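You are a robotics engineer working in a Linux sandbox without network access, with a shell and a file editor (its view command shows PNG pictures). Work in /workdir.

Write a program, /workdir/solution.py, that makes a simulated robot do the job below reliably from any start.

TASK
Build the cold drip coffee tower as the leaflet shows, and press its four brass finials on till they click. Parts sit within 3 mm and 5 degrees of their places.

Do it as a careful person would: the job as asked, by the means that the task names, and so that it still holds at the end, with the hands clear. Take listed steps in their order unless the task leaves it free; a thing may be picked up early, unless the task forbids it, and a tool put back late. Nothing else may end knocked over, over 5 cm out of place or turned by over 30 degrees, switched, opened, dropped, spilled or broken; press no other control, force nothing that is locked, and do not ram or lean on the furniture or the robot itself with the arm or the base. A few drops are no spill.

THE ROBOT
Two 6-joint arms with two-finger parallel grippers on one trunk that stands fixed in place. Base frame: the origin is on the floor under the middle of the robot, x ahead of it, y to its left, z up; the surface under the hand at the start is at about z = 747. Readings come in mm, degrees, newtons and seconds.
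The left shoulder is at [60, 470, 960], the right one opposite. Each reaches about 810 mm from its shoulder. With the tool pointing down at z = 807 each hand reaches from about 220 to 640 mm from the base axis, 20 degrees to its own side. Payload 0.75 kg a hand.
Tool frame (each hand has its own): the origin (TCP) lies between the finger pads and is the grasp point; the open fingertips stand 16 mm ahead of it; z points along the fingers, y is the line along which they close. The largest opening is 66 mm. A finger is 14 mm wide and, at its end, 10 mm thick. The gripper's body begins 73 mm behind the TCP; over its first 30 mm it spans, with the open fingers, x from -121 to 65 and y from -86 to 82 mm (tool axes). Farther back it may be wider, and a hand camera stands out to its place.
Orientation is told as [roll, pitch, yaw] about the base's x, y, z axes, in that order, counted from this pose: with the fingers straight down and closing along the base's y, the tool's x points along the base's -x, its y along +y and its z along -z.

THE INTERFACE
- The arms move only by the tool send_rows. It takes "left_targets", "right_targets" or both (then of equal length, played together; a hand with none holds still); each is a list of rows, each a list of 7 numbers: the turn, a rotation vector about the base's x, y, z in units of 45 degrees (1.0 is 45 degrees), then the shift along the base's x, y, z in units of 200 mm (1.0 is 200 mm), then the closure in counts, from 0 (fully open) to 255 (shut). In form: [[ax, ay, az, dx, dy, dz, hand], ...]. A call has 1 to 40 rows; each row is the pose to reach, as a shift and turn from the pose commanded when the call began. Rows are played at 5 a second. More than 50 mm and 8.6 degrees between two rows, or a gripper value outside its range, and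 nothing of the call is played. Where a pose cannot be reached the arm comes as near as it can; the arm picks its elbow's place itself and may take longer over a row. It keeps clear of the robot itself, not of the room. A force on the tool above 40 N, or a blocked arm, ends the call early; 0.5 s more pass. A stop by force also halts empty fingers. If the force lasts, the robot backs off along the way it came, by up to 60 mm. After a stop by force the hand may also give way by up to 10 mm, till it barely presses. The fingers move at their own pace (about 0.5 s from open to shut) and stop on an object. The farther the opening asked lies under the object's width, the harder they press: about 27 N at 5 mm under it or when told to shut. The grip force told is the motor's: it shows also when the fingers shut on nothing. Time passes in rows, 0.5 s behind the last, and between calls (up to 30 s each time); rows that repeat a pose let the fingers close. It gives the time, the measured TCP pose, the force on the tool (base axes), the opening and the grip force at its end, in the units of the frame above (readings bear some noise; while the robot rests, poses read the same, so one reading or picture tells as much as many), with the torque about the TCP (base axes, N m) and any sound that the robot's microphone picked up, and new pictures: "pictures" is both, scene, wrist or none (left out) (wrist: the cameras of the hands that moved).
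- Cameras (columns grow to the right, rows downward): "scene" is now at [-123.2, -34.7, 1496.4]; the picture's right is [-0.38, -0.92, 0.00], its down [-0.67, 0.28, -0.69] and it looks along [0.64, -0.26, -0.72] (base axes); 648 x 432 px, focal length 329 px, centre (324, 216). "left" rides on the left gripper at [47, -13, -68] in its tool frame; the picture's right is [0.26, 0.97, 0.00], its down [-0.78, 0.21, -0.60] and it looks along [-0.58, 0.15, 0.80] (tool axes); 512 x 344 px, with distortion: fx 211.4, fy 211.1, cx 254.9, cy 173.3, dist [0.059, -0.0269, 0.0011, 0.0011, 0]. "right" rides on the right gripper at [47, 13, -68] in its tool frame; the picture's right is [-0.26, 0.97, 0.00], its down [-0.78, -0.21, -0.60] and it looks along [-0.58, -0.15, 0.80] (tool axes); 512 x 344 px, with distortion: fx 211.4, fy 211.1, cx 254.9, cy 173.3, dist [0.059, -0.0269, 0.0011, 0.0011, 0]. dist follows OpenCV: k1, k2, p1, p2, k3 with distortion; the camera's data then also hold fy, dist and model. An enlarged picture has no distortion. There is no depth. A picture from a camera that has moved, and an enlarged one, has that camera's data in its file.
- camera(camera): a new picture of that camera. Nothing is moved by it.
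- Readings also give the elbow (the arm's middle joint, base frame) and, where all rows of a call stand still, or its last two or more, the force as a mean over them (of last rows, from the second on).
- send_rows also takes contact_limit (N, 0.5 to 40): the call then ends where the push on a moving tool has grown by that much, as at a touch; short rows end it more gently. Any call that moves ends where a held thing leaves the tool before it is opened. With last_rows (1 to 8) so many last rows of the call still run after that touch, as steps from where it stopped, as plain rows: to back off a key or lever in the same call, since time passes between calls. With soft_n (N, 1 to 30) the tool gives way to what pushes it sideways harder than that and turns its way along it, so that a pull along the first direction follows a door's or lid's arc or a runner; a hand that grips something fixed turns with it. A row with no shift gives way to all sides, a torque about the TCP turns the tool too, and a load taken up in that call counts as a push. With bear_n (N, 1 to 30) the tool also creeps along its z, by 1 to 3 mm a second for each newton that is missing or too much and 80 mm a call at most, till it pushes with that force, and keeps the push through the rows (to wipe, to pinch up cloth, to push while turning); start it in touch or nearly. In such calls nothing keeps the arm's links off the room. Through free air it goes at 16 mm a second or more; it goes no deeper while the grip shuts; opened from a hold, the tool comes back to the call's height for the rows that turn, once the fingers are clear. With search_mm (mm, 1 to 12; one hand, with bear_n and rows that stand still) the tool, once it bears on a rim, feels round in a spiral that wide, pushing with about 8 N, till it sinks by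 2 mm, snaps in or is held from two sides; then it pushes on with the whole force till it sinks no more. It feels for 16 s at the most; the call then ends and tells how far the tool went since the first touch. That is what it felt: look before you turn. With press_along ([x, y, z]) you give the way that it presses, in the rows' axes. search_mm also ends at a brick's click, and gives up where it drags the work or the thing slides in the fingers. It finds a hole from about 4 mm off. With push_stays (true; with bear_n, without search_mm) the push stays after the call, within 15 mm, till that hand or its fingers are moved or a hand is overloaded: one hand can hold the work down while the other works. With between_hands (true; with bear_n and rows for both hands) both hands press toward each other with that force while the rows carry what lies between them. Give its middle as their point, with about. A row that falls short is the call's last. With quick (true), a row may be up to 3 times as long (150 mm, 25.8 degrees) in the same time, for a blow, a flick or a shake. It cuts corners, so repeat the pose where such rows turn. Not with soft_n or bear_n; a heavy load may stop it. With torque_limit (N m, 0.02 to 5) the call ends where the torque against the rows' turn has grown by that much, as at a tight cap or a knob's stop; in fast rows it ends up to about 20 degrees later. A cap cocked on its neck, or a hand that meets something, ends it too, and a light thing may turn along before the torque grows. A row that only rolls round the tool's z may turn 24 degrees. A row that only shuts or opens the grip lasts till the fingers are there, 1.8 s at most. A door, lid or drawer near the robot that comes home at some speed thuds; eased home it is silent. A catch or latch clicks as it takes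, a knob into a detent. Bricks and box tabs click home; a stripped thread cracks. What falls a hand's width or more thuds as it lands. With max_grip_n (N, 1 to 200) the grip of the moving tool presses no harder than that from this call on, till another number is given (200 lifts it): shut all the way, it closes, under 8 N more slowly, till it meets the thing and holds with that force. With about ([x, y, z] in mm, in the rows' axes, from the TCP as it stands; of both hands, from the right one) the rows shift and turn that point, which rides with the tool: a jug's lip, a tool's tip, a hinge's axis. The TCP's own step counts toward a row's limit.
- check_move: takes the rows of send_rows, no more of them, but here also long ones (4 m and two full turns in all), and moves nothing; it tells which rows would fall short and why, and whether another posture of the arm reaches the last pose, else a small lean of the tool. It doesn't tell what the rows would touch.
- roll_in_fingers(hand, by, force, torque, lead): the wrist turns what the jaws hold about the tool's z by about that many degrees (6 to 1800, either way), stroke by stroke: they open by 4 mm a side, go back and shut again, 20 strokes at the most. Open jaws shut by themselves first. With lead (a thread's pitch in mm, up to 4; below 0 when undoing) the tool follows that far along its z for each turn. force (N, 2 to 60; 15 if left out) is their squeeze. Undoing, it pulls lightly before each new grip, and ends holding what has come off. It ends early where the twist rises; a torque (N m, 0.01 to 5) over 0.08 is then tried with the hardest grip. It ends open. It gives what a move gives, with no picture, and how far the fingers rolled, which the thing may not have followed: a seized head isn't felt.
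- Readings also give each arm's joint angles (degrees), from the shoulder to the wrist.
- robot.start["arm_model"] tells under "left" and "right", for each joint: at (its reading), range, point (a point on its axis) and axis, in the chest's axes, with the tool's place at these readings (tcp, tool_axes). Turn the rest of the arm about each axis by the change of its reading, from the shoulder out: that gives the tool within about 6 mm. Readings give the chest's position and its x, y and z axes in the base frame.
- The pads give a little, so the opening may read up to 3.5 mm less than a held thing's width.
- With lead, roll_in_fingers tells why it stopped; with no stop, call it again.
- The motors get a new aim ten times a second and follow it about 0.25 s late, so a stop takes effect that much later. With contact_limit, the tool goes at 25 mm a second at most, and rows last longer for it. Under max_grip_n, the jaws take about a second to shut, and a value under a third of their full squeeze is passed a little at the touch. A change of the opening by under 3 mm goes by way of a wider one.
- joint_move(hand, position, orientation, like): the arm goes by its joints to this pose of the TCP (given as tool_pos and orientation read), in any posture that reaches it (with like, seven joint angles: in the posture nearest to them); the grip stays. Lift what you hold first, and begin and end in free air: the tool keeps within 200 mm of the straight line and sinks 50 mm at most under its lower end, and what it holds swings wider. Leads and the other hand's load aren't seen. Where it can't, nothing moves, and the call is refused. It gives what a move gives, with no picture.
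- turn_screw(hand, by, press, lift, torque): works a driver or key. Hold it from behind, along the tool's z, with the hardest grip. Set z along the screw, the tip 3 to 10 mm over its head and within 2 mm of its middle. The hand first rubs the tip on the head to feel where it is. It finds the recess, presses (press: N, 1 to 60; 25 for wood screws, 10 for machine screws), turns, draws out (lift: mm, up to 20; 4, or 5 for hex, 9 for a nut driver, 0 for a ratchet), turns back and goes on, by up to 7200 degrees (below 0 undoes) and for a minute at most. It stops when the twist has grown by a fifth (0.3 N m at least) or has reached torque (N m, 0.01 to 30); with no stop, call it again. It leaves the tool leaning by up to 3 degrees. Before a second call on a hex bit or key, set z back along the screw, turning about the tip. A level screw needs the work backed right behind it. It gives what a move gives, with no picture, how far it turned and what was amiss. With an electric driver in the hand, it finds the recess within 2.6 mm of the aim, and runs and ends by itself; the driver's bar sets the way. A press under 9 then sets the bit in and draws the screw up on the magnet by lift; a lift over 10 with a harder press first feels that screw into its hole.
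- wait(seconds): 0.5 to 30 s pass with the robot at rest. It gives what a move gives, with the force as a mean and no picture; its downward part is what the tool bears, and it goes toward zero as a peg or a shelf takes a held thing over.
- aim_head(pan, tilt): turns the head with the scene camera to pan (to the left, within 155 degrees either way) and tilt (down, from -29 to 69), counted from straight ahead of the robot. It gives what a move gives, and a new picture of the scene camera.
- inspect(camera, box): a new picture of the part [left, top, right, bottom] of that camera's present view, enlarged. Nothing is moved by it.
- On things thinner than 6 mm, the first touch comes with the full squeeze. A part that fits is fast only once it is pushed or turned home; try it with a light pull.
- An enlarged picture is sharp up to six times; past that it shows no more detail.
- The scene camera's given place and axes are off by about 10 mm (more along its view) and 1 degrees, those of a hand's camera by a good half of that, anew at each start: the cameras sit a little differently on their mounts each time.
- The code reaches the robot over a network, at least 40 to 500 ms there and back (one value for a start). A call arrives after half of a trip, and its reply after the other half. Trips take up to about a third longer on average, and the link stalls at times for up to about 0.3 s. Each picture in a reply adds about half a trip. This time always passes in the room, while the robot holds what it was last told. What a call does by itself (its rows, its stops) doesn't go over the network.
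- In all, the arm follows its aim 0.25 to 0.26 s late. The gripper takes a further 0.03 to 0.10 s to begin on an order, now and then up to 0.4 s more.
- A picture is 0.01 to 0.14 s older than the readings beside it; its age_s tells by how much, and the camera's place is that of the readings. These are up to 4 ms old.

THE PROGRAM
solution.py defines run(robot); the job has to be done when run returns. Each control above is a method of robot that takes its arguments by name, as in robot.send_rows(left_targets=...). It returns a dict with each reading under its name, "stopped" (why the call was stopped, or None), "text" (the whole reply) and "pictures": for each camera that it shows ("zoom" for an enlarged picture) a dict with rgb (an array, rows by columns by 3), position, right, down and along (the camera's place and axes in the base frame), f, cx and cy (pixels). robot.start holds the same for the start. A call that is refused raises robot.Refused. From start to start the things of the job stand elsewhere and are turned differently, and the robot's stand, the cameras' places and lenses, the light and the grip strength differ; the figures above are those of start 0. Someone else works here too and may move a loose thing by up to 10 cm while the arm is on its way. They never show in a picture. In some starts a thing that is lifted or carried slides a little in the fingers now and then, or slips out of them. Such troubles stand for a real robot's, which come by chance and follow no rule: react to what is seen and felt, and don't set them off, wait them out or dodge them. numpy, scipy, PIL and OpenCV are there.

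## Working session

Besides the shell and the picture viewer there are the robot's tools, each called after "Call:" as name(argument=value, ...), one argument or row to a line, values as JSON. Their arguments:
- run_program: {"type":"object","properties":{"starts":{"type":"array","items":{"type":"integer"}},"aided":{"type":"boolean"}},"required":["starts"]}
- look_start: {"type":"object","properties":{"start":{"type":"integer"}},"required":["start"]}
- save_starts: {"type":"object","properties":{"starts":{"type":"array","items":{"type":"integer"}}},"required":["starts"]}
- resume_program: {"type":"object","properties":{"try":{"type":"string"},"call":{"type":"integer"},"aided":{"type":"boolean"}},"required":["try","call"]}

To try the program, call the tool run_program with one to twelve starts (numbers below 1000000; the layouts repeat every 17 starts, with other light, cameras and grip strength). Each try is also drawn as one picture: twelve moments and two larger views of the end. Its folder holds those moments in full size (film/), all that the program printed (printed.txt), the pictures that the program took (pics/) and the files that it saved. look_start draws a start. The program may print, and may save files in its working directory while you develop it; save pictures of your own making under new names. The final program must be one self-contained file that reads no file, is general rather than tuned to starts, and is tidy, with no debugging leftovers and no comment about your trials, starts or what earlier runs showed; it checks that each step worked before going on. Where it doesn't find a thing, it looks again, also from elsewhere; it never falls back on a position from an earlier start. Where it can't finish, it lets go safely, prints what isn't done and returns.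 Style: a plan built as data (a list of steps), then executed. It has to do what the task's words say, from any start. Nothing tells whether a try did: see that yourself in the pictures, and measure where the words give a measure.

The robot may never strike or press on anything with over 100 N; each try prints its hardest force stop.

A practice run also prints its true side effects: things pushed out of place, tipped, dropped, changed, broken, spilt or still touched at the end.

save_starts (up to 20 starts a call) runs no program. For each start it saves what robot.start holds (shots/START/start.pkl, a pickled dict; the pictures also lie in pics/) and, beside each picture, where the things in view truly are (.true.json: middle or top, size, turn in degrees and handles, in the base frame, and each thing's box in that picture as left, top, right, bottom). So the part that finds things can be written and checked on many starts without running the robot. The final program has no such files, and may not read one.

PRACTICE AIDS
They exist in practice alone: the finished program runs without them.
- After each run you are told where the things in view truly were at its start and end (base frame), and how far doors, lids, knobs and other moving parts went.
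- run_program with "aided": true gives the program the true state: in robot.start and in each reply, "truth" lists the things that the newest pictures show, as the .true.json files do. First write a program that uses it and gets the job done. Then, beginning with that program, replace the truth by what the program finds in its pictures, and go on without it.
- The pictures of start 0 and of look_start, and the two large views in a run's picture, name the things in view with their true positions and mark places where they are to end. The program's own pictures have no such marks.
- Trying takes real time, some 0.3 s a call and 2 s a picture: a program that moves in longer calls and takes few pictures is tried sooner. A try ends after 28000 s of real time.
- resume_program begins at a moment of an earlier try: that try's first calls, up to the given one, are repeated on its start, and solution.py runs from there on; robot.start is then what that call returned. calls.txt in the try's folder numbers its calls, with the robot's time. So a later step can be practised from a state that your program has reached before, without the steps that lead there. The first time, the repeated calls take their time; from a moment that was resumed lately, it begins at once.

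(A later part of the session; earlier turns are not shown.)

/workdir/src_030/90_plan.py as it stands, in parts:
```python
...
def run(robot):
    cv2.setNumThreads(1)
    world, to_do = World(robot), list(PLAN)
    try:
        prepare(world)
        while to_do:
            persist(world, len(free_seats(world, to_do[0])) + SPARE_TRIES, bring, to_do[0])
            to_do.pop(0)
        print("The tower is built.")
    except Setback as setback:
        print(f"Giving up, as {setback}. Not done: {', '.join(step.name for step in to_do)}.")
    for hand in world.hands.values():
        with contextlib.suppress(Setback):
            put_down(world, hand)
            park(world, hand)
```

View /workdir/pics/ov.jpg

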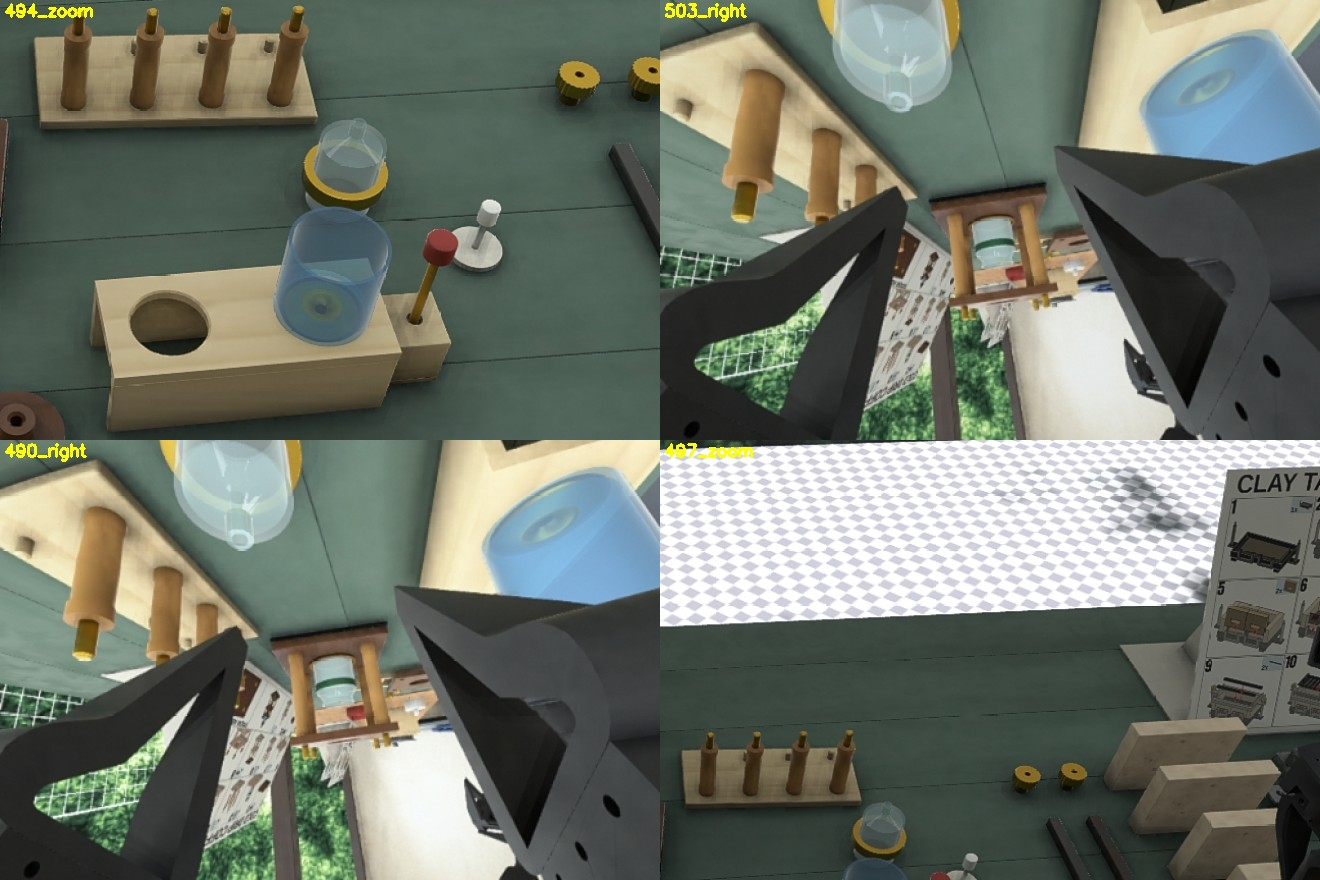

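```bash
cd /workdir && ls runs/030_start135/pics | grep png | head -12 | tr '\n' ' '; ls runs/030_start135/film; grep -n "chamb" runs/030_start135/log.txt | head -12 | cut -c1-160; ls runs/030_start135/pics | grep png | sed -n 150,215p | tr '\n' ' '; sed -n 295,312p runs/030_start135/calls.txt | cut -c1-150
```

```text
000_left.png 000_right.png 000_scene.png 006_scene.png 007_zoom.png 008_zoom.png 009_zoom.png 010_zoom.png 014_left.png 016_left.png 019_left.png 020_left.png 00_0s.png
01_64s.png
02_119s.png
03_206s.png
04_292s.png
05_408s.png
06_564s.png
07_770s.png
08_1023s.png
09_1239s.png
10_1362s.png
11_1519s.png
343:>> bring coffee chamber (cpu 192)
346:>> pick chamber right tilt 35 h 60 jaw 60 cost 3.1 at [ 561.7 -374.1  747. ] (cpu 193)
349:  [302] right f211: chamb 0.01/0.0/0.0 filte 0.63/1.9/0.2
350:  [303] right f211: chamb 0.02/0.0/0.0
351:!! Setback in pick the chamber is not where it was
352:!! Setback in bring the chamber is not where it was
356:>> find_again chamber (cpu 193)
369:>> bring coffee chamber (cpu 332)
371:>> pick chamber right tilt 35 h 60 jaw 60 cost 3.4 at [ 495.4 -301.3  747. ] (cpu 334)
374:  [319] right f211: stand 0.25/0.0/0.0 rack 0.57/1.8/0.4 jar 0.48/3.7/0.3 chamb 0.00/0.0/0.0 short 0.89/0.5/0.0 short 0.84/0.5/0.2 short 0.69/0.2/0.2
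375:  [320] right f211: chamb 0.01/0.0/0.0
376:!! Setback in pick the chamber is not where it was
390_zoom.png 391_zoom.png 395_right.png 396_right.png 401_right.png 404_zoom.png 405_scene.png 406_zoom.png 407_zoom.png 408_zoom.png 409_zoom.png 413_right.png 414_right.png 418_right.png 422_zoom.png 423_scene.png 424_zoom.png 425_zoom.png 426_zoom.png 427_zoom.png 431_right.png 432_right.png 436_right.png 440_zoom.png 441_scene.png 442_zoom.png 443_zoom.png 444_zoom.png 445_zoom.png 449_right.png 450_right.png 454_right.png 458_zoom.png 459_scene.png 460_zoom.png 461_zoom.png 462_zoom.png 463_zoom.png 467_right.png 468_right.png 472_right.png 476_zoom.png 477_scene.png 478_zoom.png 479_zoom.png 480_zoom.png 481_zoom.png 485_right.png 486_right.png 490_right.png 494_zoom.png 495_scene.png 496_zoom.png 497_zoom.png 498_zoom.png 499_zoom.png 503_right.png 504_right.png 295 553.6 s inspect
296 553.8 s inspect
297 554.0 s camera
298 561.2 s send_rows
299 562.5 s send_rows
300 563.9 s send_rows
301 568.7 s send_rows
302 568.9 s camera
303 569.3 s camera
304 572.3 s wait
305 573.1 s joint_move
306 574.0 s joint_move
307 574.2 s camera
308 608.9 s send_rows
309 612.9 s send_rows
310 613.0 s inspect
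311 624.4 s aim_head
312 624.6 s inspect
```

```bash
cd /workdir && ls runs/030_start135/pics | grep png | sed -n 125,150p | tr '\n' ' '; python3 - <<'E'
import cv2,numpy as np,glob
d='/workdir/runs/030_start135/'
ims=[cv2.resize(cv2.imread(f),(660,440)) for f in [d+'pics/000_scene.png',d+'pics/010_zoom.png',d+'film/05_408s.png',d+'film/06_564s.png']]
cv2.imwrite('/workdir/pics/ov.jpg',np.vstack([np.hstack(ims[:2]),np.hstack(ims[2:])]))
E
```

```text
339_right.png 340_right.png 344_right.png 348_zoom.png 349_scene.png 350_zoom.png 351_zoom.png 352_zoom.png 353_zoom.png 358_right.png 359_right.png 363_right.png 367_zoom.png 368_scene.png 369_zoom.png 370_zoom.png 371_zoom.png 372_zoom.png 377_right.png 378_right.png 382_right.png 386_zoom.png 387_scene.png 388_zoom.png 389_zoom.png 390_zoom.png 
```

View /workdir/pics/ov.jpg

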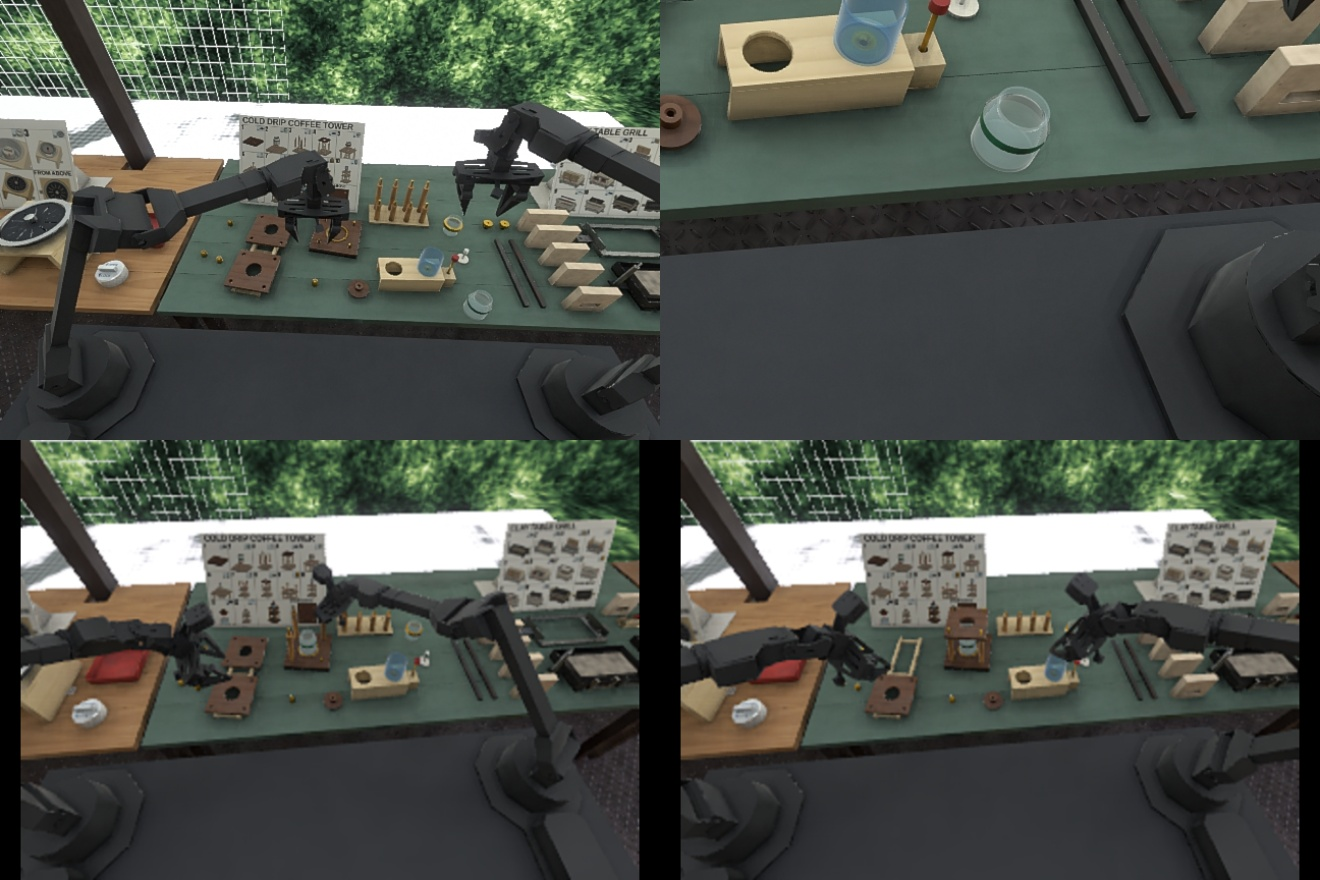

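```bash
cd /workdir && n=$(grep -n ">> bring filter" runs/030_start163/log.txt | head -1 | cut -d: -f1); sed -n "$n,\$p" runs/030_start163/log.txt | cut -c1-190 | head -110
```

```text
>> bring filter (cpu 204)
>> pick filter right tilt 20 h 39.5 jaw 28.6 cost 1.5 at [ 394.9 -400.7  747. ] (cpu 205)
#330 t670 send r x3 p[446.2 -15.  958.3] F[ 2.1  3.1 -3.5] g28.9 0.0  
#331 t676 send r x21 p[ 396.  -401.3  841.3] F[1.5 0.7 4.5] g28.9 0.1  
  [332] right f211: stand 0.33/0.9/0.1 filte 0.67/1.0/0.1 needl 0.57/0.9/0.6
#333 t679 send r x9 p[ 393.7 -399.4  814.9] F[0.7 0.2 3.6] g28.9 0.2  
  [334] right f211: filte 0.75/0.3/0.0
#335 t681 send r x4 p[ 394.2 -398.6  809.3] F[0.3 0.5 3.8] g28.9 0.0  
  [336] right f211: filte 0.78/0.1/0.1
#337 t683 send r x4 p[ 394.  -398.6  804.5] F[0.5 0.7 4.4] g28.9 0.1  
#338 t685 send r x4 p[ 393.8 -399.1  804.5] F[-2.2 -1.7  1.4] g28.9 0.1  
#339 t686 send r x4 p[ 393.8 -399.2  804.8] F[-0.6 -0.3  1.6] g28.9 0.0  
#340 t689 send r x8 p[ 394.  -398.9  804.8] F[-1.5 -0.2  1.4] g11.2 23.4  
#341 t692 send r x12 p[ 394.6 -397.5  865.1] F[ 0.   0.2 -8.2] g11.2 22.4  
  [342] right f211: filte 0.76/1.2/0.7
>> place filter seat [443.6 -17.8 861.3] (cpu 206)
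#343 t701 send r x38 p[455.7 -49.9 980. ] F[12.6 12.7  2.7] g0.7 0.1 stopped in row 34 (right hand): the held thing left the tool; the commanded pose is now the measured one ['stopped in row
!! Setback in place the right arm was stopped: stopped in row 34 (right hand): the held thing left the tool; the commanded pose is now the measured one
!! Setback in bring the right arm was stopped: stopped in row 34 (right hand): the held thing left the tool; the commanded pose is now the measured one
#344 t704 wait  
#345 t705 join l x0 p[258.6 220.7 992.9] F[ 3.8 -3.4  2.2] g66.1 0.0  
#346 t706 join r x0 p[456.2 -51.3 981. ] F[4.3 4.  1. ] g0.7 0.2  
>> find_again filter (cpu 207)
  search right 0.17[505. -72.] 0.00[446. -38.] 0.00[497. -34.] 0.00[560. -25.] 0.00[404.  25.]
  search right 0.09[507. -72.] 0.03[492. -91.] 0.00[ 467. -126.] 0.00[ 467. -143.] 0.00[ 459. -126.]
#348 t720 send r x23 p[ 229.1 -498.4 1030.5] F[ 6.  -0.1  2.9] g0.7 0.0  
#349 t724 send l x15 p[ 230.7  499.9 1029.6] F[ 2.4  1.  -4.7] g66.1 0.0  
  search scene 0.02[ 595. -174.] 0.02[648. -90.] 0.02[ 625. -130.] 0.01[ 318. -132.] 0.01[ 579. -195.]
  search scene 0.11[645. -75.] 0.10[598. -81.] 0.03[ 634. -139.] 0.02[ 588. -172.] 0.00[594. -84.]
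#351 t733 aim_  
  search scene 0.20[588. -81.] 0.16[473. 178.] 0.15[482. 243.] 0.14[515. 177.] 0.06[ 574. -214.]
  search scene 0.85[755. 408.] 0.20[603. 202.] 0.15[604. 230.] 0.00[894. 351.] 0.00[ 502. -148.]
#356 t766 send r x21 p[ 427.2  -80.8 1034.8] F[-11.2 -11.9  -4.9] g0.7 0.1  
  [357] right f211: stand 0.64/1.0/0.1 base 0.58/0.5/0.2 plate 0.41/0.4/0.0 chamb 0.51/0.1/0.0 long 0.60/0.3/0.1 long 0.62/0.3/0.1 long 0.60/0.2/0.0 long 0.60/0.1/0.0 short 0.74/0.6/0.2 shor
  search right 0.10[636. -72.] 0.06[ 437. -128.] 0.04[ 577. -214.] 0.00[ 476. -130.] 0.00[662.  82.]
  search right 0.11[ 684. -141.] 0.07[310. 177.] 0.04[ 457. -139.] 0.04[318. 178.] 0.00[ 475. -137.]
#359 t784 send r x22 p[ 229.9 -498.9 1030.9] F[ 7.4 -0.4  3.8] g0.7 0.1  
#360 t790 send l x22 p[ 380.4   43.5 1038.1] F[-8.6 11.8 -3.9] g66.1 0.0  
  [361] left f211: stand 0.81/1.0/0.1 base 0.72/1.6/0.1 plate 0.52/0.6/0.1 jar 0.52/0.4/0.1 lid 0.54/0.3/0.0 chamb 0.48/0.2/0.0 long 0.65/0.1/0.1 long 0.72/0.1/0.0 long 0.63/0.1/0.1 long 0.6
  search left 0.20[ 546. -152.] 0.13[ 535. -183.] 0.09[ 598. -207.] 0.05[ 568. -209.] 0.02[ 330. -134.]
  search left 0.44[ 539. -161.] 0.32[ 505. -170.] 0.27[ 579. -212.] 0.12[ 622. -222.] 0.09[ 651. -177.]
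  [362] left f341: filte 0.74/3.4/2.0
>> bring filter (cpu 276)
>> in_the_way filter (cpu 277)
#363 t826 send l x17 p[258.9 220.4 945.8] F[ 6.4 -6.5  0.9] g66.1 0.1  
>> pick short pillar right tilt 10 h 44 jaw 33 cost 2.0 at [ 575.1 -204.2  756.4] (cpu 305)
#364 t828 send r x3 p[ 228.7 -498.6 1030.5] F[-0.2 -0.2 -1.1] g32.5 0.0  
#365 t833 send r x21 p[ 576.6 -203.7  882.7] F[-13.3  -5.3  -1. ] g32.5 0.0  
  [366] right f211: rack 0.60/0.7/0.3 filte 0.01/0.0/0.0 short 0.66/0.7/0.2 short 0.69/0.3/0.3
#367 t836 send r x9 p[ 576.7 -203.5  859.4] F[2.3 1.  4.5] g32.5 0.1  
  [368] right f211: short 0.59/0.2/0.1
#369 t840 send r x9 p[ 575.9 -204.5  820.7] F[2.9 2.1 3.7] g32.5 0.1  
  [370] right f211: short 0.66/0.1/0.0
#371 t842 send r x4 p[ 577.  -203.7  816.1] F[0.1 1.2 3.5] g32.5 0.0  
#372 t843 send r x5 p[ 577.2 -204.9  816.3] F[-8.3 -5.5 -0.9] g32.5 0.1  
#373 t845 send r x4 p[ 577.4 -204.7  816.5] F[-3.  -1.3  0.2] g32.5 0.0  
#374 t847 send r x4 p[ 577.4 -203.5  816.6] F[-0.2  0.5  1.5] g32.5 0.0  
#375 t848 send r x4 p[ 578.5 -203.2  817.6] F[4.9 2.9 1. ] g32.5 0.0  
#376 t851 send r x8 p[ 579.1 -203.   818.4] F[0.8 0.6 2.2] g17.4 23.0  
#377 t854 send r x13 p[ 579.3 -203.3  875.6] F[-0.8 -0.4 -4.8] g17.4 22.3  
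  [378] right f211: short 0.62/0.4/0.2
>> place short pillar seat [ 340.  -237.6  747. ] (cpu 306)
#379 t864 send r x40 p[ 343.6 -233.   841.5] F[0.9 1.4 3.9] g17.4 23.0  
#380 t866 send r x5 p[ 343.4 -234.3  829.2] F[-0.8 -0.2  2.1] g17.4 23.0  
  [381] left f777: stand 0.68/0.6/0.1 lid 0.57/0.8/0.1
  [382] scene f1684: stand 0.62/0.1/0.0 lid 0.62/0.0/0.0 short 0.73/0.9/1.2
  [383] right f211: stand 0.71/1.2/0.1 lid 0.61/0.8/0.1 short 0.49/0.2/0.6
  == held short pillar q0.73 part-seat [ 0.6  1.1 20.1] lean 1.1 corr [-1.  -0.2 -0.   0.4  0.8 -0.1]
#384 t871 send r x6 p[ 344.  -235.5  817.8] F[-2.2 -1.2  2.6] g17.4 22.8  
#385 t873 send r x4 p[ 343.1 -236.6  816.6] F[-1.7 -1.7  1.1] g17.4 22.2  
#386 t874 send r x4 p[ 342.2 -235.4  816.5] F[2.2 0.5 1.1] g17.4 22.2  
  [387] left f830: stand 0.62/0.2/0.0 lid 0.57/0.1/0.0
  [388] scene f1797: stand 0.67/0.0/0.0 lid 0.61/0.0/0.0 short 0.66/0.1/0.3
  [389] right f211: stand 0.77/0.3/0.1 lid 0.62/0.4/0.0 short 0.47/0.1/0.2
  == held short pillar q0.64 part-seat [-0.8  0.5  7.5] lean 0.5 corr [-1.  -0.2  0.2  0.4  0.9 -0.1]
#390 t878 send r x4 p[ 341.7 -235.3  811.5] F[-2.4 -2.   2. ] g17.4 22.7  
#391 t880 send r x4 p[ 342.8 -236.1  811.1] F[ 0.1 -1.   1.5] g17.4 22.8  
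#392 t881 send r x4 p[ 342.1 -235.1  811.2] F[ 0.  -0.3  1.9] g17.4 22.5  
#393 t883 send r x4 p[ 342.9 -235.8  811.3] F[-0.5 -0.5  1.5] g17.4 22.8  
#394 t885 send r x4 p[ 344.4 -234.6  812.9] F[-6.  -4.8  1. ] g17.4 22.6  
#395 t886 send r x5 p[ 344.2 -234.7  809.1] F[-0.8  0.6 10. ] g17.4 22.2  
  [396] left f868: stand 0.57/0.1/0.0 lid 0.56/0.1/0.0
  [397] scene f1876: stand 0.65/0.0/0.0 lid 0.60/0.0/0.0 short 0.64/0.2/0.0
  [398] right f211: stand 0.77/0.4/0.0 lid 0.59/0.3/0.0 short 0.48/0.1/0.2
  == held short pillar q0.57 part-seat [0.8 0.7 0.6] lean 0.1 corr [-0.7 -0.3  0.3  0.4  0.7 -0.1]
#399 t890 send r x4 p[ 344.2 -234.8  809.5] F[-2.5 -1.8 -0.5] g17.4 22.5  
#400 t892 send r x3 p[ 344.5 -234.6  809.6] F[-1.3 -1.4 -1. ] g32.3 0.1  
#401 t895 send r x12 p[ 344.7 -234.3  871.7] F[-1.   0.4 -6.7] g32.3 0.1  
  [402] left f1067: stand 0.39/0.0/0.0 lid 0.56/0.1/0.0
  [403] scene f1980: stand 0.55/0.0/0.0 lid 0.60/0.0/0.0 short 0.66/0.8/1.2
  [404] right f211: stand 0.67/0.7/0.1 jar 0.46/0.5/0.1 lid 0.65/0.2/0.0 short 0.63/0.8/0.1
  == FREE short pillar q0.67 part-seat [0.7 0.1 0.1] lean 1.1 corr [-0.3  0.6  0.1 -1.1  0.1 -0.1]
>> bring filter (cpu 312)
>> in_the_way filter (cpu 314)
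>> set_aside filter (cpu 334)
>> pick filter right tilt 112 h 39.5 jaw 28.6 cost 15.4 at [ 522.  -151.3  765.9] (cpu 344)
#405 t928 send r x3 p[ 348.4 -233.1  878.2] F[ 2.9  1.3 -1. ] g28.5 0.2  
#406 t935 send r x29 p[ 555.5 -164.5  826.9] F[3.5 3.  2. ] g28.5 0.1  
  [407] right f211: stand 0.39/0.3/0.1 rack 0.76/1.2/0.0 base 0.60/0.7/0.1 caraf 0.79/0.3/0.1 filte 0.02/0.0/0.0 long 0.55/0.2/0.0 short 0.50/0.8/0.2 short 0.42/0.8/0.2 finia 0.77/0.5/0.1
  [408] right f211: filte 0.03/0.0/0.0
!! Setback in pick the filter is not where it was
!! Setback in set_aside the filter is not where it was
!! Setback in bring the filter is not where it was
#409 t940 wait  
#410 t941 join l x0 p[257.6 221.3 948.4] F[ 1.   0.1 -3. ] g66.1 0.0  
#411 t945 send r x12 p[ 556.2 -165.6  869.5] F[ 0.5  0.3 -5.1] g28.5 0.0  
#412 t946 join r x0 p[ 557.1 -164.4  872.5] F[6.  4.4 2.1] g28.5 0.1  
>> find_again filter (cpu 346)
  search right 0.27[441. -48.] 0.09[ 510. -100.] 0.05[ 567. -210.] 0.00[483. -66.] 0.00[ 462. -235.]
  search right 0.14[ 604. -245.] 0.13[ 570. -227.] 0.10[ 593. -248.] 0.06[ 461. -231.] 0.01[475. -66.]
```

```bash
cd /workdir && cp runs/030_start163/film.png pics/f.png && python3 -c "
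import cv2
im=cv2.imread('/workdir/pics/f.png'); print(im.shape); h=im.shape[0]; cv2.imwrite('/workdir/pics/ov.jpg',im[int(h*0.55):])"
```

```text
(1000, 1280, 3)
```

View /workdir/pics/ov.jpg

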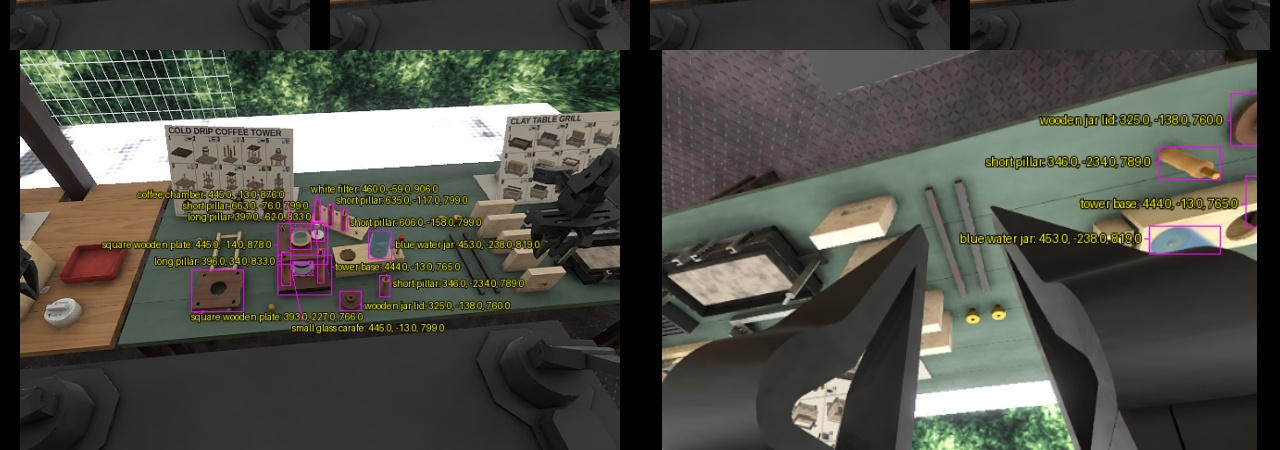

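```bash
cd /workdir && for d in runs/02[0-9]_start* runs/030_start*; do [ -f $d/printed.txt ] || continue; s=$(grep -E "Setback|slipped|TEST|built|Giving" $d/printed.txt | sed -e 's/Setback: the //; s/ is not where it was\./?/; s/(right hand)//; s/(left hand)//; s/: the held thing left the tool.*/ SLIP/; s/arm was stopped: stopped in//; s/The tower is built./OK/; s/Giving up.*/FAIL/; s/The \(.*\) has slipped out./[\1]/' | uniq -c | awk '{c=$1; $1=""; printf "%s%s;", $0, (c>1?"x"c:"")}'); echo "${d#runs/} $s" | cut -c1-230; done
```

```text
020_start17 
021_start26 
022_start102  OK;
022_start103  OK;
022_start104  filter does not sit right.; Setback: no way was found to grasp the filter.x5; FAIL;
022_start105  OK;
022_start106  carafe?; OK;
022_start107  OK;
022_start108  fingers missed the right place on the chamber.x2; left row 9 : the arm was blocked (hand on the other arm); the commanded pose is now the measured one.; left row 14 : the force on the tool passed its limit at 40 N (t
022_start109  left row 9 SLIP; [finial]; OK;
023_start110  OK;
023_start111  carafe?; TEST DROP carafe [ 360. -271. 890.]; Setback: test drop.; [carafe]; TEST DROP long pillar [ 593. -134. 820.]; Setback: test drop.; [long pillar]; TEST DROP chamber [565. -14. 789.]; Setback: test drop.; [cha
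023_start112  carafe?; right row 13 SLIP; [chamber]; OK;
023_start113  TEST DROP carafe [ 432. -419. 889.]; Setback: test drop.; [carafe]; TEST DROP long pillar [ 605. -292. 816.]; Setback: test drop.; [long pillar]; TEST DROP plate [553. 221. 800.]; Setback: test drop.; [plate]; TEST D
023_start114  carafe?; fingers missed the right place on the finial.x3; finial?; Setback: something is in the way of the left arm.x2; right arm can't reach that far.; finial lies badly in the fingers.; Setback: something is in the
023_start115  carafe?; TEST DROP long pillar [ 677. -245. 782.]; Setback: test drop.; TEST DROP filter [ 382. -348. 888.]; Setback: test drop.; [filter]; filter can't be found.x5; FAIL;
023_start116  fingers missed the right place on the carafe.; OK;
023_start117  TEST DROP long pillar [ 611. -385. 819.]; Setback: test drop.; [long pillar]; long pillar?x2; TEST DROP filter [ 319. -384. 808.]; Setback: test drop.; [filter]; TEST DROP short pillar [ 540. -226. 925.]; Setback: te
023_start118  filter does not sit right.; Setback: no way was found to grasp the filter.x5; FAIL;
023_start119  TEST DROP long pillar [ 616. -408. 819.]; Setback: test drop.; [long pillar]; TEST DROP long pillar [ 602. -331. 931.]; Setback: test drop.; [long pillar]; long pillar?; TEST DROP long pillar [ 596. -283. 933.]; Setb
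023_start121  TEST DROP short pillar [ 630. -314. 785.]; Setback: test drop.; FAIL;
023_start142  OK;
024_start113 
025_start113 
025_start114 
026_start126  OK;
026_start127  TEST DROP finial [601. -9. 913.]; Setback: test drop.; [finial]; Setback: no way was found to grasp the finial.x2; left row 11 SLIP; [plate]; TEST DROP plate [448. 251. 821.]; Setback: test drop.; [plate]; chamber?; 
026_start128  OK;
026_start129  TEST DROP plate [395. 222. 822.]; Setback: test drop.; [plate]; OK;
026_start130  supports, done = world.built[step.on], world.built.setdefault(step.name, []);
026_start131  TEST DROP long pillar [ 668. -177. 813.]; Setback: test drop.; [long pillar]; TEST DROP finial [300. 138. 807.]; Setback: test drop.; [finial]; finial can't be found.x12; FAIL;
026_start132  OK;
026_start133  fingers can't get at the carafe.; Setback: no way was found to grasp the carafe.x9; FAIL;
026_start134  OK;
026_start135  TEST DROP plate [548. 206. 821.]; Setback: test drop.; [plate]; TEST DROP short pillar [ 615. -189. 819.]; Setback: test drop.; [short pillar]; left row 11 SLIP; [plate]; Setback: something is in the way of the left 
026_start148  chamber?; Setback: no way was found to grasp the chamber.x9; FAIL;
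026_start152  chamber?; OK;
027_start0  raise Setback(f"the {self.name} arm can't reach that far"); <run_path>.left arm can't reach that far;
028_start0 
029_start148 
030_start0  OK;
030_start130  long pillar?; short pillar?x2; OK;
030_start131  left row 11 SLIP; [finial]; finial?; OK;
030_start133  OK;
030_start135  chamber?x10; FAIL;
030_start148  lid?; OK;
030_start160  left row 13 SLIP; [finial]; OK;
030_start161  finial?; finial won't go in.x2; finial?; OK;
030_start162  OK;
030_start163  right row 34 SLIP; [filter]; filter?; Setback: no way was found to grasp the filter.x7; FAIL;
030_start164  chamber?x2; OK;
030_start166  OK;
```

```bash
cd /workdir && grep -nE "^>> (p|f|b)|==|!!|heard" runs/030_start161/log.txt | awk '/finial/{f=1} f' | cut -c1-170 | sed -n 1,95p
```

```text
40:>> pick finial left tilt 50 h 3 jaw 33.4 cost 9.0 at [627.8  13.2 747.2] (cpu 109)
57:>> place finial seat [320.  -49.4 747. ] (cpu 110)
64:  == held finial q0.64 part-seat [-3.8  5.1 18.5] lean 2.2 corr [ 0.2 -0.9  2.3  0.2  1.3 -0. ]
69:  == held finial q0.57 part-seat [-0.4 -0.1  7.2] lean 0.1 corr [ 0.2 -1.   2.2  0.3  1.4 -0.1]
79:  == held finial q0.53 part-seat [-0.7 -0.5 -0.5] lean 0.4 corr [ 0.1 -1.   2.   0.7  1.2 -0.1]
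85:  == FREE finial q0.74 part-seat [ 1.  -1.8 -0.6] lean 0.8 corr [ 1.8 -1.1 -0.6  0.5  0.5 -0. ]
86:>> bring carafe (cpu 114)
91:>> pick carafe right tilt 28 h 30 jaw 66.0 cost 4.7 at [ 392.1 -193.1  747.8] (cpu 117)
104:>> place carafe seat [443.5  71.  767.1] (cpu 119)
109:  == held carafe q0.87 part-seat [-2.7  0.8 19.5] lean 0.5 corr [ 0.4 -0.7  0.8 -0.  -0.6 -0. ]
114:  == held carafe q0.84 part-seat [0.4 0.2 9.1] lean 0.2 corr [ 0.3 -0.7  0.8 -0.1 -0.6 -0. ]
124:  == held carafe q0.81 part-seat [1.2 1.2 1.1] lean 0.5 corr [-0.  -0.4  0.6  0.4  0.  -0. ]
131:  == FREE carafe q0.80 part-seat [0.9 0.4 1.3] lean 0.1 corr [ 0.5 -0.8  1.3 -0.  -0.  -0. ]
132:>> bring long pillars (cpu 125)
133:>> pick long pillar right tilt 46 h 81 jaw 33 cost 3.8 at [ 647.5 -173.2  757. ] (cpu 132)
146:>> place long pillar seat [477.8 129.  767. ] (cpu 133)
152:  == held long pillar q0.64 part-seat [-0.1  0.2 33. ] lean 1.6 corr [ 0.6  1.3  0.5  0.5 -0.  -0. ]
158:  == held long pillar q0.66 part-seat [ 0.3  0.2 25.7] lean 0.2 corr [ 0.5  0.8  0.4  0.3  0.1 -0.1]
169:  == held long pillar q0.66 part-seat [-0.4  0.1 -0.4] lean 0.1 corr [-0.   0.7  0.4  0.4  0.3 -0.1]
176:  == FREE long pillar q0.73 part-seat [-0.  -0.2 -0.4] lean 0.5 corr [ 0.1 -0.2 -0.4 -0.4  0.3 -0. ]
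177:>> bring long pillars (cpu 140)
178:>> pick long pillar right tilt 35 h 81 jaw 33 cost 2.2 at [ 651.6 -322.8  757. ] (cpu 147)
193:>> place long pillar seat [502.2  35.8 767. ] (cpu 148)
199:  == held long pillar q0.84 part-seat [ 3.2  0.9 43.4] lean 2.8 corr [ 1.2 -0.8 -0.6  0.7 -0.2 -0.3]
205:  == held long pillar q0.72 part-seat [-1.  -0.6 20.4] lean 0.4 corr [ 1.1 -1.  -0.6  0.6 -0.2 -0.4]
213:  == held long pillar q0.58 part-seat [ 0.1 -0.6 -1.1] lean 0.9 corr [ 1.4 -1.6 -0.6 -0.2 -0.5 -0.4]
220:  == FREE long pillar q0.74 part-seat [ 0.4 -0.4 -0. ] lean 0.2 corr [ 0.5  0.1 -0.  -0.1 -0.1  0. ]
221:>> bring long pillars (cpu 154)
222:>> pick long pillar right tilt 28 h 81 jaw 33 cost 2.1 at [ 651.5 -272.2  757.5] (cpu 157)
236:>> place long pillar seat [385.1 104.5 766.7] (cpu 158)
242:  == held long pillar q0.61 part-seat [-1.4  0.8 34.6] lean 0.3 corr [ 0.4 -0.4 -0.  -0.6  0.  -0. ]
247:  == held long pillar q0.53 part-seat [-0.   0.7 24.1] lean 0.2 corr [ 0.4 -0.2  0.1 -0.4  0.1  0. ]
255:  == held long pillar q0.55 part-seat [-0.7 -0.1 -0.5] lean 0.3 corr [ 0.5 -1.  -0.2 -0.9  0.1  0. ]
262:  == FREE long pillar q0.69 part-seat [-0.6  0.6 -0.3] lean 0.4 corr [-0.9  0.  -0.3 -0.3  0.5 -0.1]
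263:>> bring long pillars (cpu 166)
264:>> pick long pillar right tilt 28 h 81 jaw 33 cost 2.0 at [ 648.7 -223.6  757.8] (cpu 168)
280:>> place long pillar seat [409.8  11.5 766.6] (cpu 169)
286:  == held long pillar q0.69 part-seat [-1.   0.8 36. ] lean 0.5 corr [-0.3  0.2  0.3 -0.5  0.7  0. ]
291:  == held long pillar q0.71 part-seat [-0.1 -0.4 23.7] lean 0.0 corr [-0.4  0.1  0.3 -0.4  0.8  0. ]
301:  == held long pillar q0.57 part-seat [-0.8  0.2  0.1] lean 0.5 corr [ 0.4 -1.9  0.4 -1.3  0.4  0. ]
308:  == FREE long pillar q0.64 part-seat [-0.6  0.9 -0. ] lean 0.3 corr [-1.1 -0.  -0.  -0.2  0.5  0. ]
309:>> bring lower plate (cpu 178)
312:>> pick plate left tilt 0 h -3 jaw 58 cost 1.2 at [451.2 252.5 759.7] (cpu 179)
327:>> place plate seat [444.4  70.2 872.4] (cpu 180)
332:  == held plate q0.51 part-seat [-0.2  1.2 40.7] lean 1.6 corr [ 0.7  0.3 -0.3  0.8  0.2  0.6]
337:  == held plate q0.52 part-seat [ 1.   0.3 36.1] lean 0.5 corr [ 0.8  0.3 -0.2  0.7  0.2  0.6]
351:  == held plate q0.56 part-seat [-0.1 -0.1  0.1] lean 0.4 corr [ 0.7  0.7 -0.3  0.8  0.1  0.8]
358:  == FREE plate q0.51 part-seat [-0.   0.2  0.2] lean 0.6 corr [-0.3 -0.   0.1  0.3 -0.3  0.4]
359:>> bring coffee chamber (cpu 190)
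362:>> pick chamber right tilt 41 h 60 jaw 60 cost 2.6 at [639.6 -55.5 747.5] (cpu 191)
380:>> place chamber seat [444.1  70.1 837.9] (cpu 192)
385:  == held chamber q0.92 part-seat [-1.9 -0.8 62.1] lean 0.5 corr [-0.7 -0.3  0.4 -0.7 -0.2 -0. ]
390:  == held chamber q0.93 part-seat [ 0.2  0.6 53.1] lean 0.7 corr [-0.7 -0.3  0.4 -0.7 -0.2 -0. ]
399:  == held chamber q0.77 part-seat [0.1 0.2 1. ] lean 0.6 corr [-0.6 -0.5  0.2 -1.2  0.1  0. ]
406:  == FREE chamber q0.84 part-seat [-0.8  0.3  1. ] lean 0.5 corr [-1.5 -0.3  1.  -0.2 -0.2 -0. ]
407:>> bring filter (cpu 204)
408:>> pick filter right tilt 35 h 39.5 jaw 28.6 cost 2.4 at [401.7 -83.5 748. ] (cpu 205)
423:>> place filter seat [444.1  70.2 860.4] (cpu 207)
428:  == held filter q0.73 part-seat [-1.2 -0.9 73.3] lean 0.7 corr [-0.1  0.5  0.1 -0.2 -0.7  0. ]
433:  == held filter q0.67 part-seat [-0.7  0.3 59.1] lean 0.2 corr [-0.   0.5  0.  -0.2 -0.7  0. ]
446:  == held filter q0.40 part-seat [ 1.   0.5 17. ] lean 0.6 corr [ 0.3  0.6 -1.1 -0.2 -0.5  0. ]
452:  == FREE filter q0.81 part-seat [0.5 0.2 0. ] lean 0.4 corr [ 0.4 -0.1  0.1 -0.1  0.4 -0. ]
453:>> bring short pillars (cpu 219)
454:>> pick short pillar right tilt 50 h 44 jaw 33 cost 4.7 at [ 596.5 -325.9  757.7] (cpu 226)
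470:>> place short pillar seat [478.6 128.6 881.9] (cpu 228)
476:  == held short pillar q0.48 part-seat [-0.7 -0.7 35.4] lean 1.6 corr [ 0.3  0.6  0.1 -0.7 -0.3 -0.1]
482:  == held short pillar q0.50 part-seat [ 0.2  0.8 24.3] lean 0.5 corr [ 0.4  0.5  0.4 -0.6 -0.1 -0.1]
493:  == held short pillar q0.48 part-seat [-0.2 -0.4  1. ] lean 0.5 corr [ 0.3  0.7  0.4 -0.4  0.  -0.1]
500:  == FREE short pillar q0.63 part-seat [-0.3 -0.   0.4] lean 0.8 corr [ 0.6 -0.3  0.4 -0.8 -0.7  0.1]
501:>> bring short pillars (cpu 235)
502:>> pick short pillar right tilt 35 h 36 jaw 33 cost 2.9 at [ 595.7 -274.2  757.7] (cpu 241)
519:>> place short pillar seat [502.8  35.3 882.5] (cpu 243)
524:  == held short pillar q0.84 part-seat [-1.7 -1.2 32.6] lean 0.9 corr [ 0.   0.6 -1.  -1.  -2.4 -0. ]
529:  == held short pillar q0.74 part-seat [-0.2 -0.8 22.5] lean 0.8 corr [ 0.2  0.6 -1.  -1.1 -2.6  0. ]
541:  == held short pillar q0.70 part-seat [0.2 0.4 0.8] lean 4.3 corr [-1.   0.9 -0.3 -0.2  1.2  0.1]
548:  == FREE short pillar q0.72 part-seat [-0.6  0.3  0.4] lean 0.4 corr [ 0.  -0.6  0.4 -0.6 -0.3  0.1]
549:>> bring short pillars (cpu 254)
550:>> pick short pillar right tilt 35 h 36 jaw 33 cost 3.1 at [ 595.3 -225.6  757.9] (cpu 259)
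563:>> place short pillar seat [385.2 104.5 881.9] (cpu 261)
569:  == held short pillar q0.50 part-seat [-1.   2.  36.7] lean 0.7 corr [-0.8  1.3  0.2 -0.1 -0.2 -0. ]
574:  == held short pillar q0.50 part-seat [-0.5 -0.3 21.4] lean 0.6 corr [-0.3  1.3  0.2 -0.2 -0.4 -0. ]
583:  == held short pillar q0.50 part-seat [-0.4  0.7  0.2] lean 0.5 corr [-0.6  1.4 -0.  -0.1 -0.3 -0. ]
590:  == FREE short pillar q0.65 part-seat [-0.9  1.  -0.2] lean 0.5 corr [-0.3 -1.3 -0.2 -0.7 -0.3  0. ]
591:>> bring short pillars (cpu 278)
592:>> pick short pillar right tilt 20 h 44 jaw 33 cost 2.7 at [ 596.1 -175.2  757.6] (cpu 282)
608:>> place short pillar seat [409.7  11.7 881.8] (cpu 284)
613:  == held short pillar q0.77 part-seat [-0.4 -0.4 35.8] lean 0.8 corr [-0.3 -0.7  1.2 -0.6  0.8 -0. ]
618:  == held short pillar q0.71 part-seat [-0.1 -0.5 20.6] lean 0.3 corr [-0.9 -0.6  0.6 -0.8  0.7 -0. ]
626:  == held short pillar q0.60 part-seat [-1.2 -0.   0.4] lean 0.3 corr [-0.7 -0.8  0.4 -1.1  0.   0. ]
633:  == FREE short pillar q0.64 part-seat [-1.1 -0.3  0.4] lean 0.7 corr [ 0.8 -1.   0.4 -0.8 -0.6  0. ]
634:>> bring upper plate (cpu 303)
637:>> pick plate left tilt 10 h -3 jaw 58 cost 1.3 at [611.6 249.5 760.3] (cpu 304)
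652:>> place plate seat [444.2  70.4 948.2] (cpu 305)
657:  == held plate q0.50 part-seat [-0.1 -1.3 37.7] lean 2.5 corr [ 1.7  2.2 -0.1 -0.   0.1  1.7]
662:  == held plate q0.51 part-seat [-0.2 -0.4 27.1] lean 0.4 corr [ 1.8  2.  -0.3 -0.   0.3  1.7]
```

```bash
cd /workdir && n=$(grep -n ">> bring finials" runs/030_start161/log.txt | head -1 | cut -d: -f1); sed -n "$n,\$p" runs/030_start161/log.txt | grep -E "^>> (p|f)|==|!!|heard|search" | cut -c1-150 | sed -e 's/corr.*//' | head -90
```

```text
>> pick finial left tilt 41 h 3 jaw 33.4 cost 3.3 at [389.2 425.5 747. ] (cpu 330)
>> place finial seat [502.5  35.2 958.8] (cpu 332)
  == held finial q0.51 part-seat [-2.6 -0.5 24.4] lean 1.0 
  == held finial q0.53 part-seat [-0.2 -0.8 17.1] lean 0.4 
#612 t1206 send l x9 p[500.   39.4 980.7] F[ 0.9 -2.   8. ] g16.8 33.0  ['heard: snap']
  == FREE finial q0.82 part-seat [ 0.7  0.3 -0.2] lean 1.8 
>> pick finial left tilt 41 h 3 jaw 33.4 cost 3.3 at [389.8 426.1 746.8] (cpu 346)
!! Setback in pick the finial is not where it was
!! Setback in bring the finial is not where it was
>> find_again finial (cpu 348)
  search left 0.66[406. 388.] 0.48[497. 464.] 0.21[465. 460.] 0.03[392. 395.] 0.02[504. 489.]
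  search left 0.66[487. 463.] 0.59[495. 463.] 0.50[410. 387.] 0.29[406. 389.]
>> pick finial left tilt 20 h 3 jaw 33.4 cost 3.3 at [321.4 -53.1 745.8] (cpu 396)
>> place finial seat [409.3  11.7 958.3] (cpu 398)
  == held finial q0.66 part-seat [-1.7  0.  28.6] lean 1.2 
  == held finial q0.71 part-seat [-0.6 -0.1 16.5] lean 0.4 
#657 t1323 send l x9 p[409.9  11.2 979.5] F[ 2.5 -1.   9.4] g16.6 30.1  ['heard: snap']
  == FREE finial q0.75 part-seat [ 0.  -0.2  0.5] lean 2.5 
>> pick finial left tilt 10 h 3 jaw 33.4 cost 2.8 at [406.7 387.3 746.1] (cpu 412)
>> place finial seat [479.1 128.9 958.1] (cpu 413)
  == held finial q0.78 part-seat [-0.1 -0.  26.2] lean 0.7 
  == held finial q0.70 part-seat [ 1.   0.4 16.8] lean 0.2 
#693 t1389 send l x9 p[480.  128.5 980. ] F[ 8.9 -7.  15.4] g16.8 33.1  ['heard: snap']
  == FREE finial q0.77 part-seat [ 0.4 -0.   0.2] lean 1.8 
>> pick finial left tilt 38 h 5 jaw 33.4 cost 8.7 at [495.7 464.  754. ] (cpu 428)
>> place finial seat [385.6 105.  957.6] (cpu 430)
  == held finial q0.30 part-seat [ 3.2  0.8 36.6] lean 1.8 
  == held finial q0.31 part-seat [ 1.6 -0.6 22.1] lean 0.7 
  == held finial q0.40 part-seat [2.  0.9 5.5] lean 2.5 
  == held finial q0.41 part-seat [-0.   0.9 15.5] lean 0.9 
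  == held finial q0.40 part-seat [-3.2 -2.1  5.9] lean 2.2 
  == held finial q0.37 part-seat [ 0.5 -0.4 17.1] lean 0.7 
  == held finial q0.37 part-seat [ 0.3 -2.9  5.9] lean 2.8 
  == held finial q0.39 part-seat [-0.2 -0.3 15.2] lean 0.4 
  == held finial q0.37 part-seat [-2.5 -1.1  6.1] lean 2.0 
  == held finial q0.34 part-seat [-0.  -0.8 14.6] lean 0.1 
  == held finial q0.35 part-seat [-0.9  0.5  6.1] lean 2.1 
  == held finial q0.36 part-seat [-0.2 -0.8 16.2] lean 0.4 
  == held finial q0.38 part-seat [-1.6 -3.   5.6] lean 2.2 
!! Setback in place the finial won't go in
>> place finial seat [384.5 103.3 957.5] (cpu 482)
  == held finial q0.38 part-seat [-1.5  0.4 34.2] lean 4.7 
  == held finial q0.37 part-seat [-0.6  1.2 15.8] lean 0.4 
  == held finial q0.33 part-seat [ 0.3 -0.2 13.1] lean 2.4 
  == held finial q0.36 part-seat [ 0.6  0.5 15.9] lean 0.3 
  == held finial q0.32 part-seat [ 0.2  0.4 12.8] lean 2.5 
  == held finial q0.34 part-seat [-0.3 -0.6 15.2] lean 0.6 
  == held finial q0.31 part-seat [ 2.2  0.8 14. ] lean 2.2 
  == held finial q0.35 part-seat [ 1.1 -0.  15.2] lean 0.4 
  == held finial q0.35 part-seat [ 1.8  1.4 13.7] lean 2.4 
  == held finial q0.37 part-seat [ 0.4 -0.6 14.8] lean 0.4 
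  == held finial q0.36 part-seat [ 0.9  1.5 13.3] lean 2.8 
  == held finial q0.35 part-seat [ 0.3  1.2 13.9] lean 0.3 
  == held finial q0.34 part-seat [ 1.4  0.4 12.6] lean 2.6 
!! Setback in place the finial won't go in
>> place finial seat [495.7 464.  754. ] (cpu 528)
  == held finial q0.38 part-seat [ 0.6 -0.7 18.1] lean 85.0 
  == held finial q0.53 part-seat [-0.2  0.4  6.7] lean 85.8 
  == held finial q0.58 part-seat [ 9.2 -0.1  2.1] lean 91.0 
  == FREE finial q0.62 part-seat [ 2.6 -3.9 -0.1] lean 82.9 
>> pick finial left tilt 79 h 5 jaw 24.4 cost 9.6 at [498.3 460.1 753.9] (cpu 539)
!! Setback in pick the finial is not where it was
!! Setback in bring the finial is not where it was
>> find_again finial (cpu 540)
  search left 0.74[494. 461.] 0.07[358. 490.] 0.05[458. 598.] 0.02[422. 577.] 0.02[475. 493.]
  search left 0.44[493. 461.] 0.40[494. 460.] 0.40[495. 462.] 0.12[358. 491.] 0.10[358. 491.]
>> pick finial left tilt 10 h 3 jaw 33.4 cost 2.0 at [494.6 460.6 747.1] (cpu 566)
>> place finial seat [386.9 103.5 957.5] (cpu 567)
  == held finial q0.83 part-seat [ 0.8 -2.  24.2] lean 0.9 
  == held finial q0.84 part-seat [ 0.2  0.3 15.8] lean 0.3 
#1003 t1998 send l x7 p[388.  103.4 980. ] F[ 3.9 -3.5 13. ] g16.5 29.0  ['heard: snap']
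  == FREE finial q0.72 part-seat [ 0.4 -0.1  0.2] lean 2.8 
>> pick jar right tilt 41 h 68 jaw 66.0 cost 4.0 at [ 505.7 -196.2  773. ] (cpu 579)
>> place jar seat [445.6  70.5 925.8] (cpu 580)
  == held jar q0.58 part-seat [-2.6 -2.6 47.9] lean 2.9 
  == held jar q0.56 part-seat [-0.  -0.6 38. ] lean 0.4 
  == held jar q0.68 part-seat [-0.6 -0.8  2.7] lean 0.3 
  == held jar q0.59 part-seat [-1.1 -1.1 39.5] lean 0.5 
  == held jar q0.75 part-seat [ 0.2 -0.6  2.9] lean 0.4 
  == held jar q0.59 part-seat [-0.4 -0.6 41.8] lean 0.6 
  == held jar q0.63 part-seat [ 0.  -0.1  2.6] lean 0.9 
  == held jar q0.57 part-seat [-1.  -0.2 41.2] lean 0.4 
  == held jar q0.64 part-seat [0.9 0.5 2.6] lean 0.9 
  == held jar q0.50 part-seat [ 0.5  0.2 41. ] lean 0.6 
  == held jar q0.62 part-seat [-0.2  0.1  2.5] lean 1.0 
  == held jar q0.50 part-seat [ 0.3  1.1 44. ] lean 0.5 
  == held jar q0.62 part-seat [1.  1.4 2. ] lean 1.0 
  == FREE jar q0.86 part-seat [0.9 0.6 1.5] lean 0.3 
>> pick lid right tilt 46 h 15.5 jaw 38 cost 4.0 at [ 434.1 -420.5  747. ] (cpu 634)
>> place lid seat [ 446.5   72.5 1011.9] (cpu 635)
```

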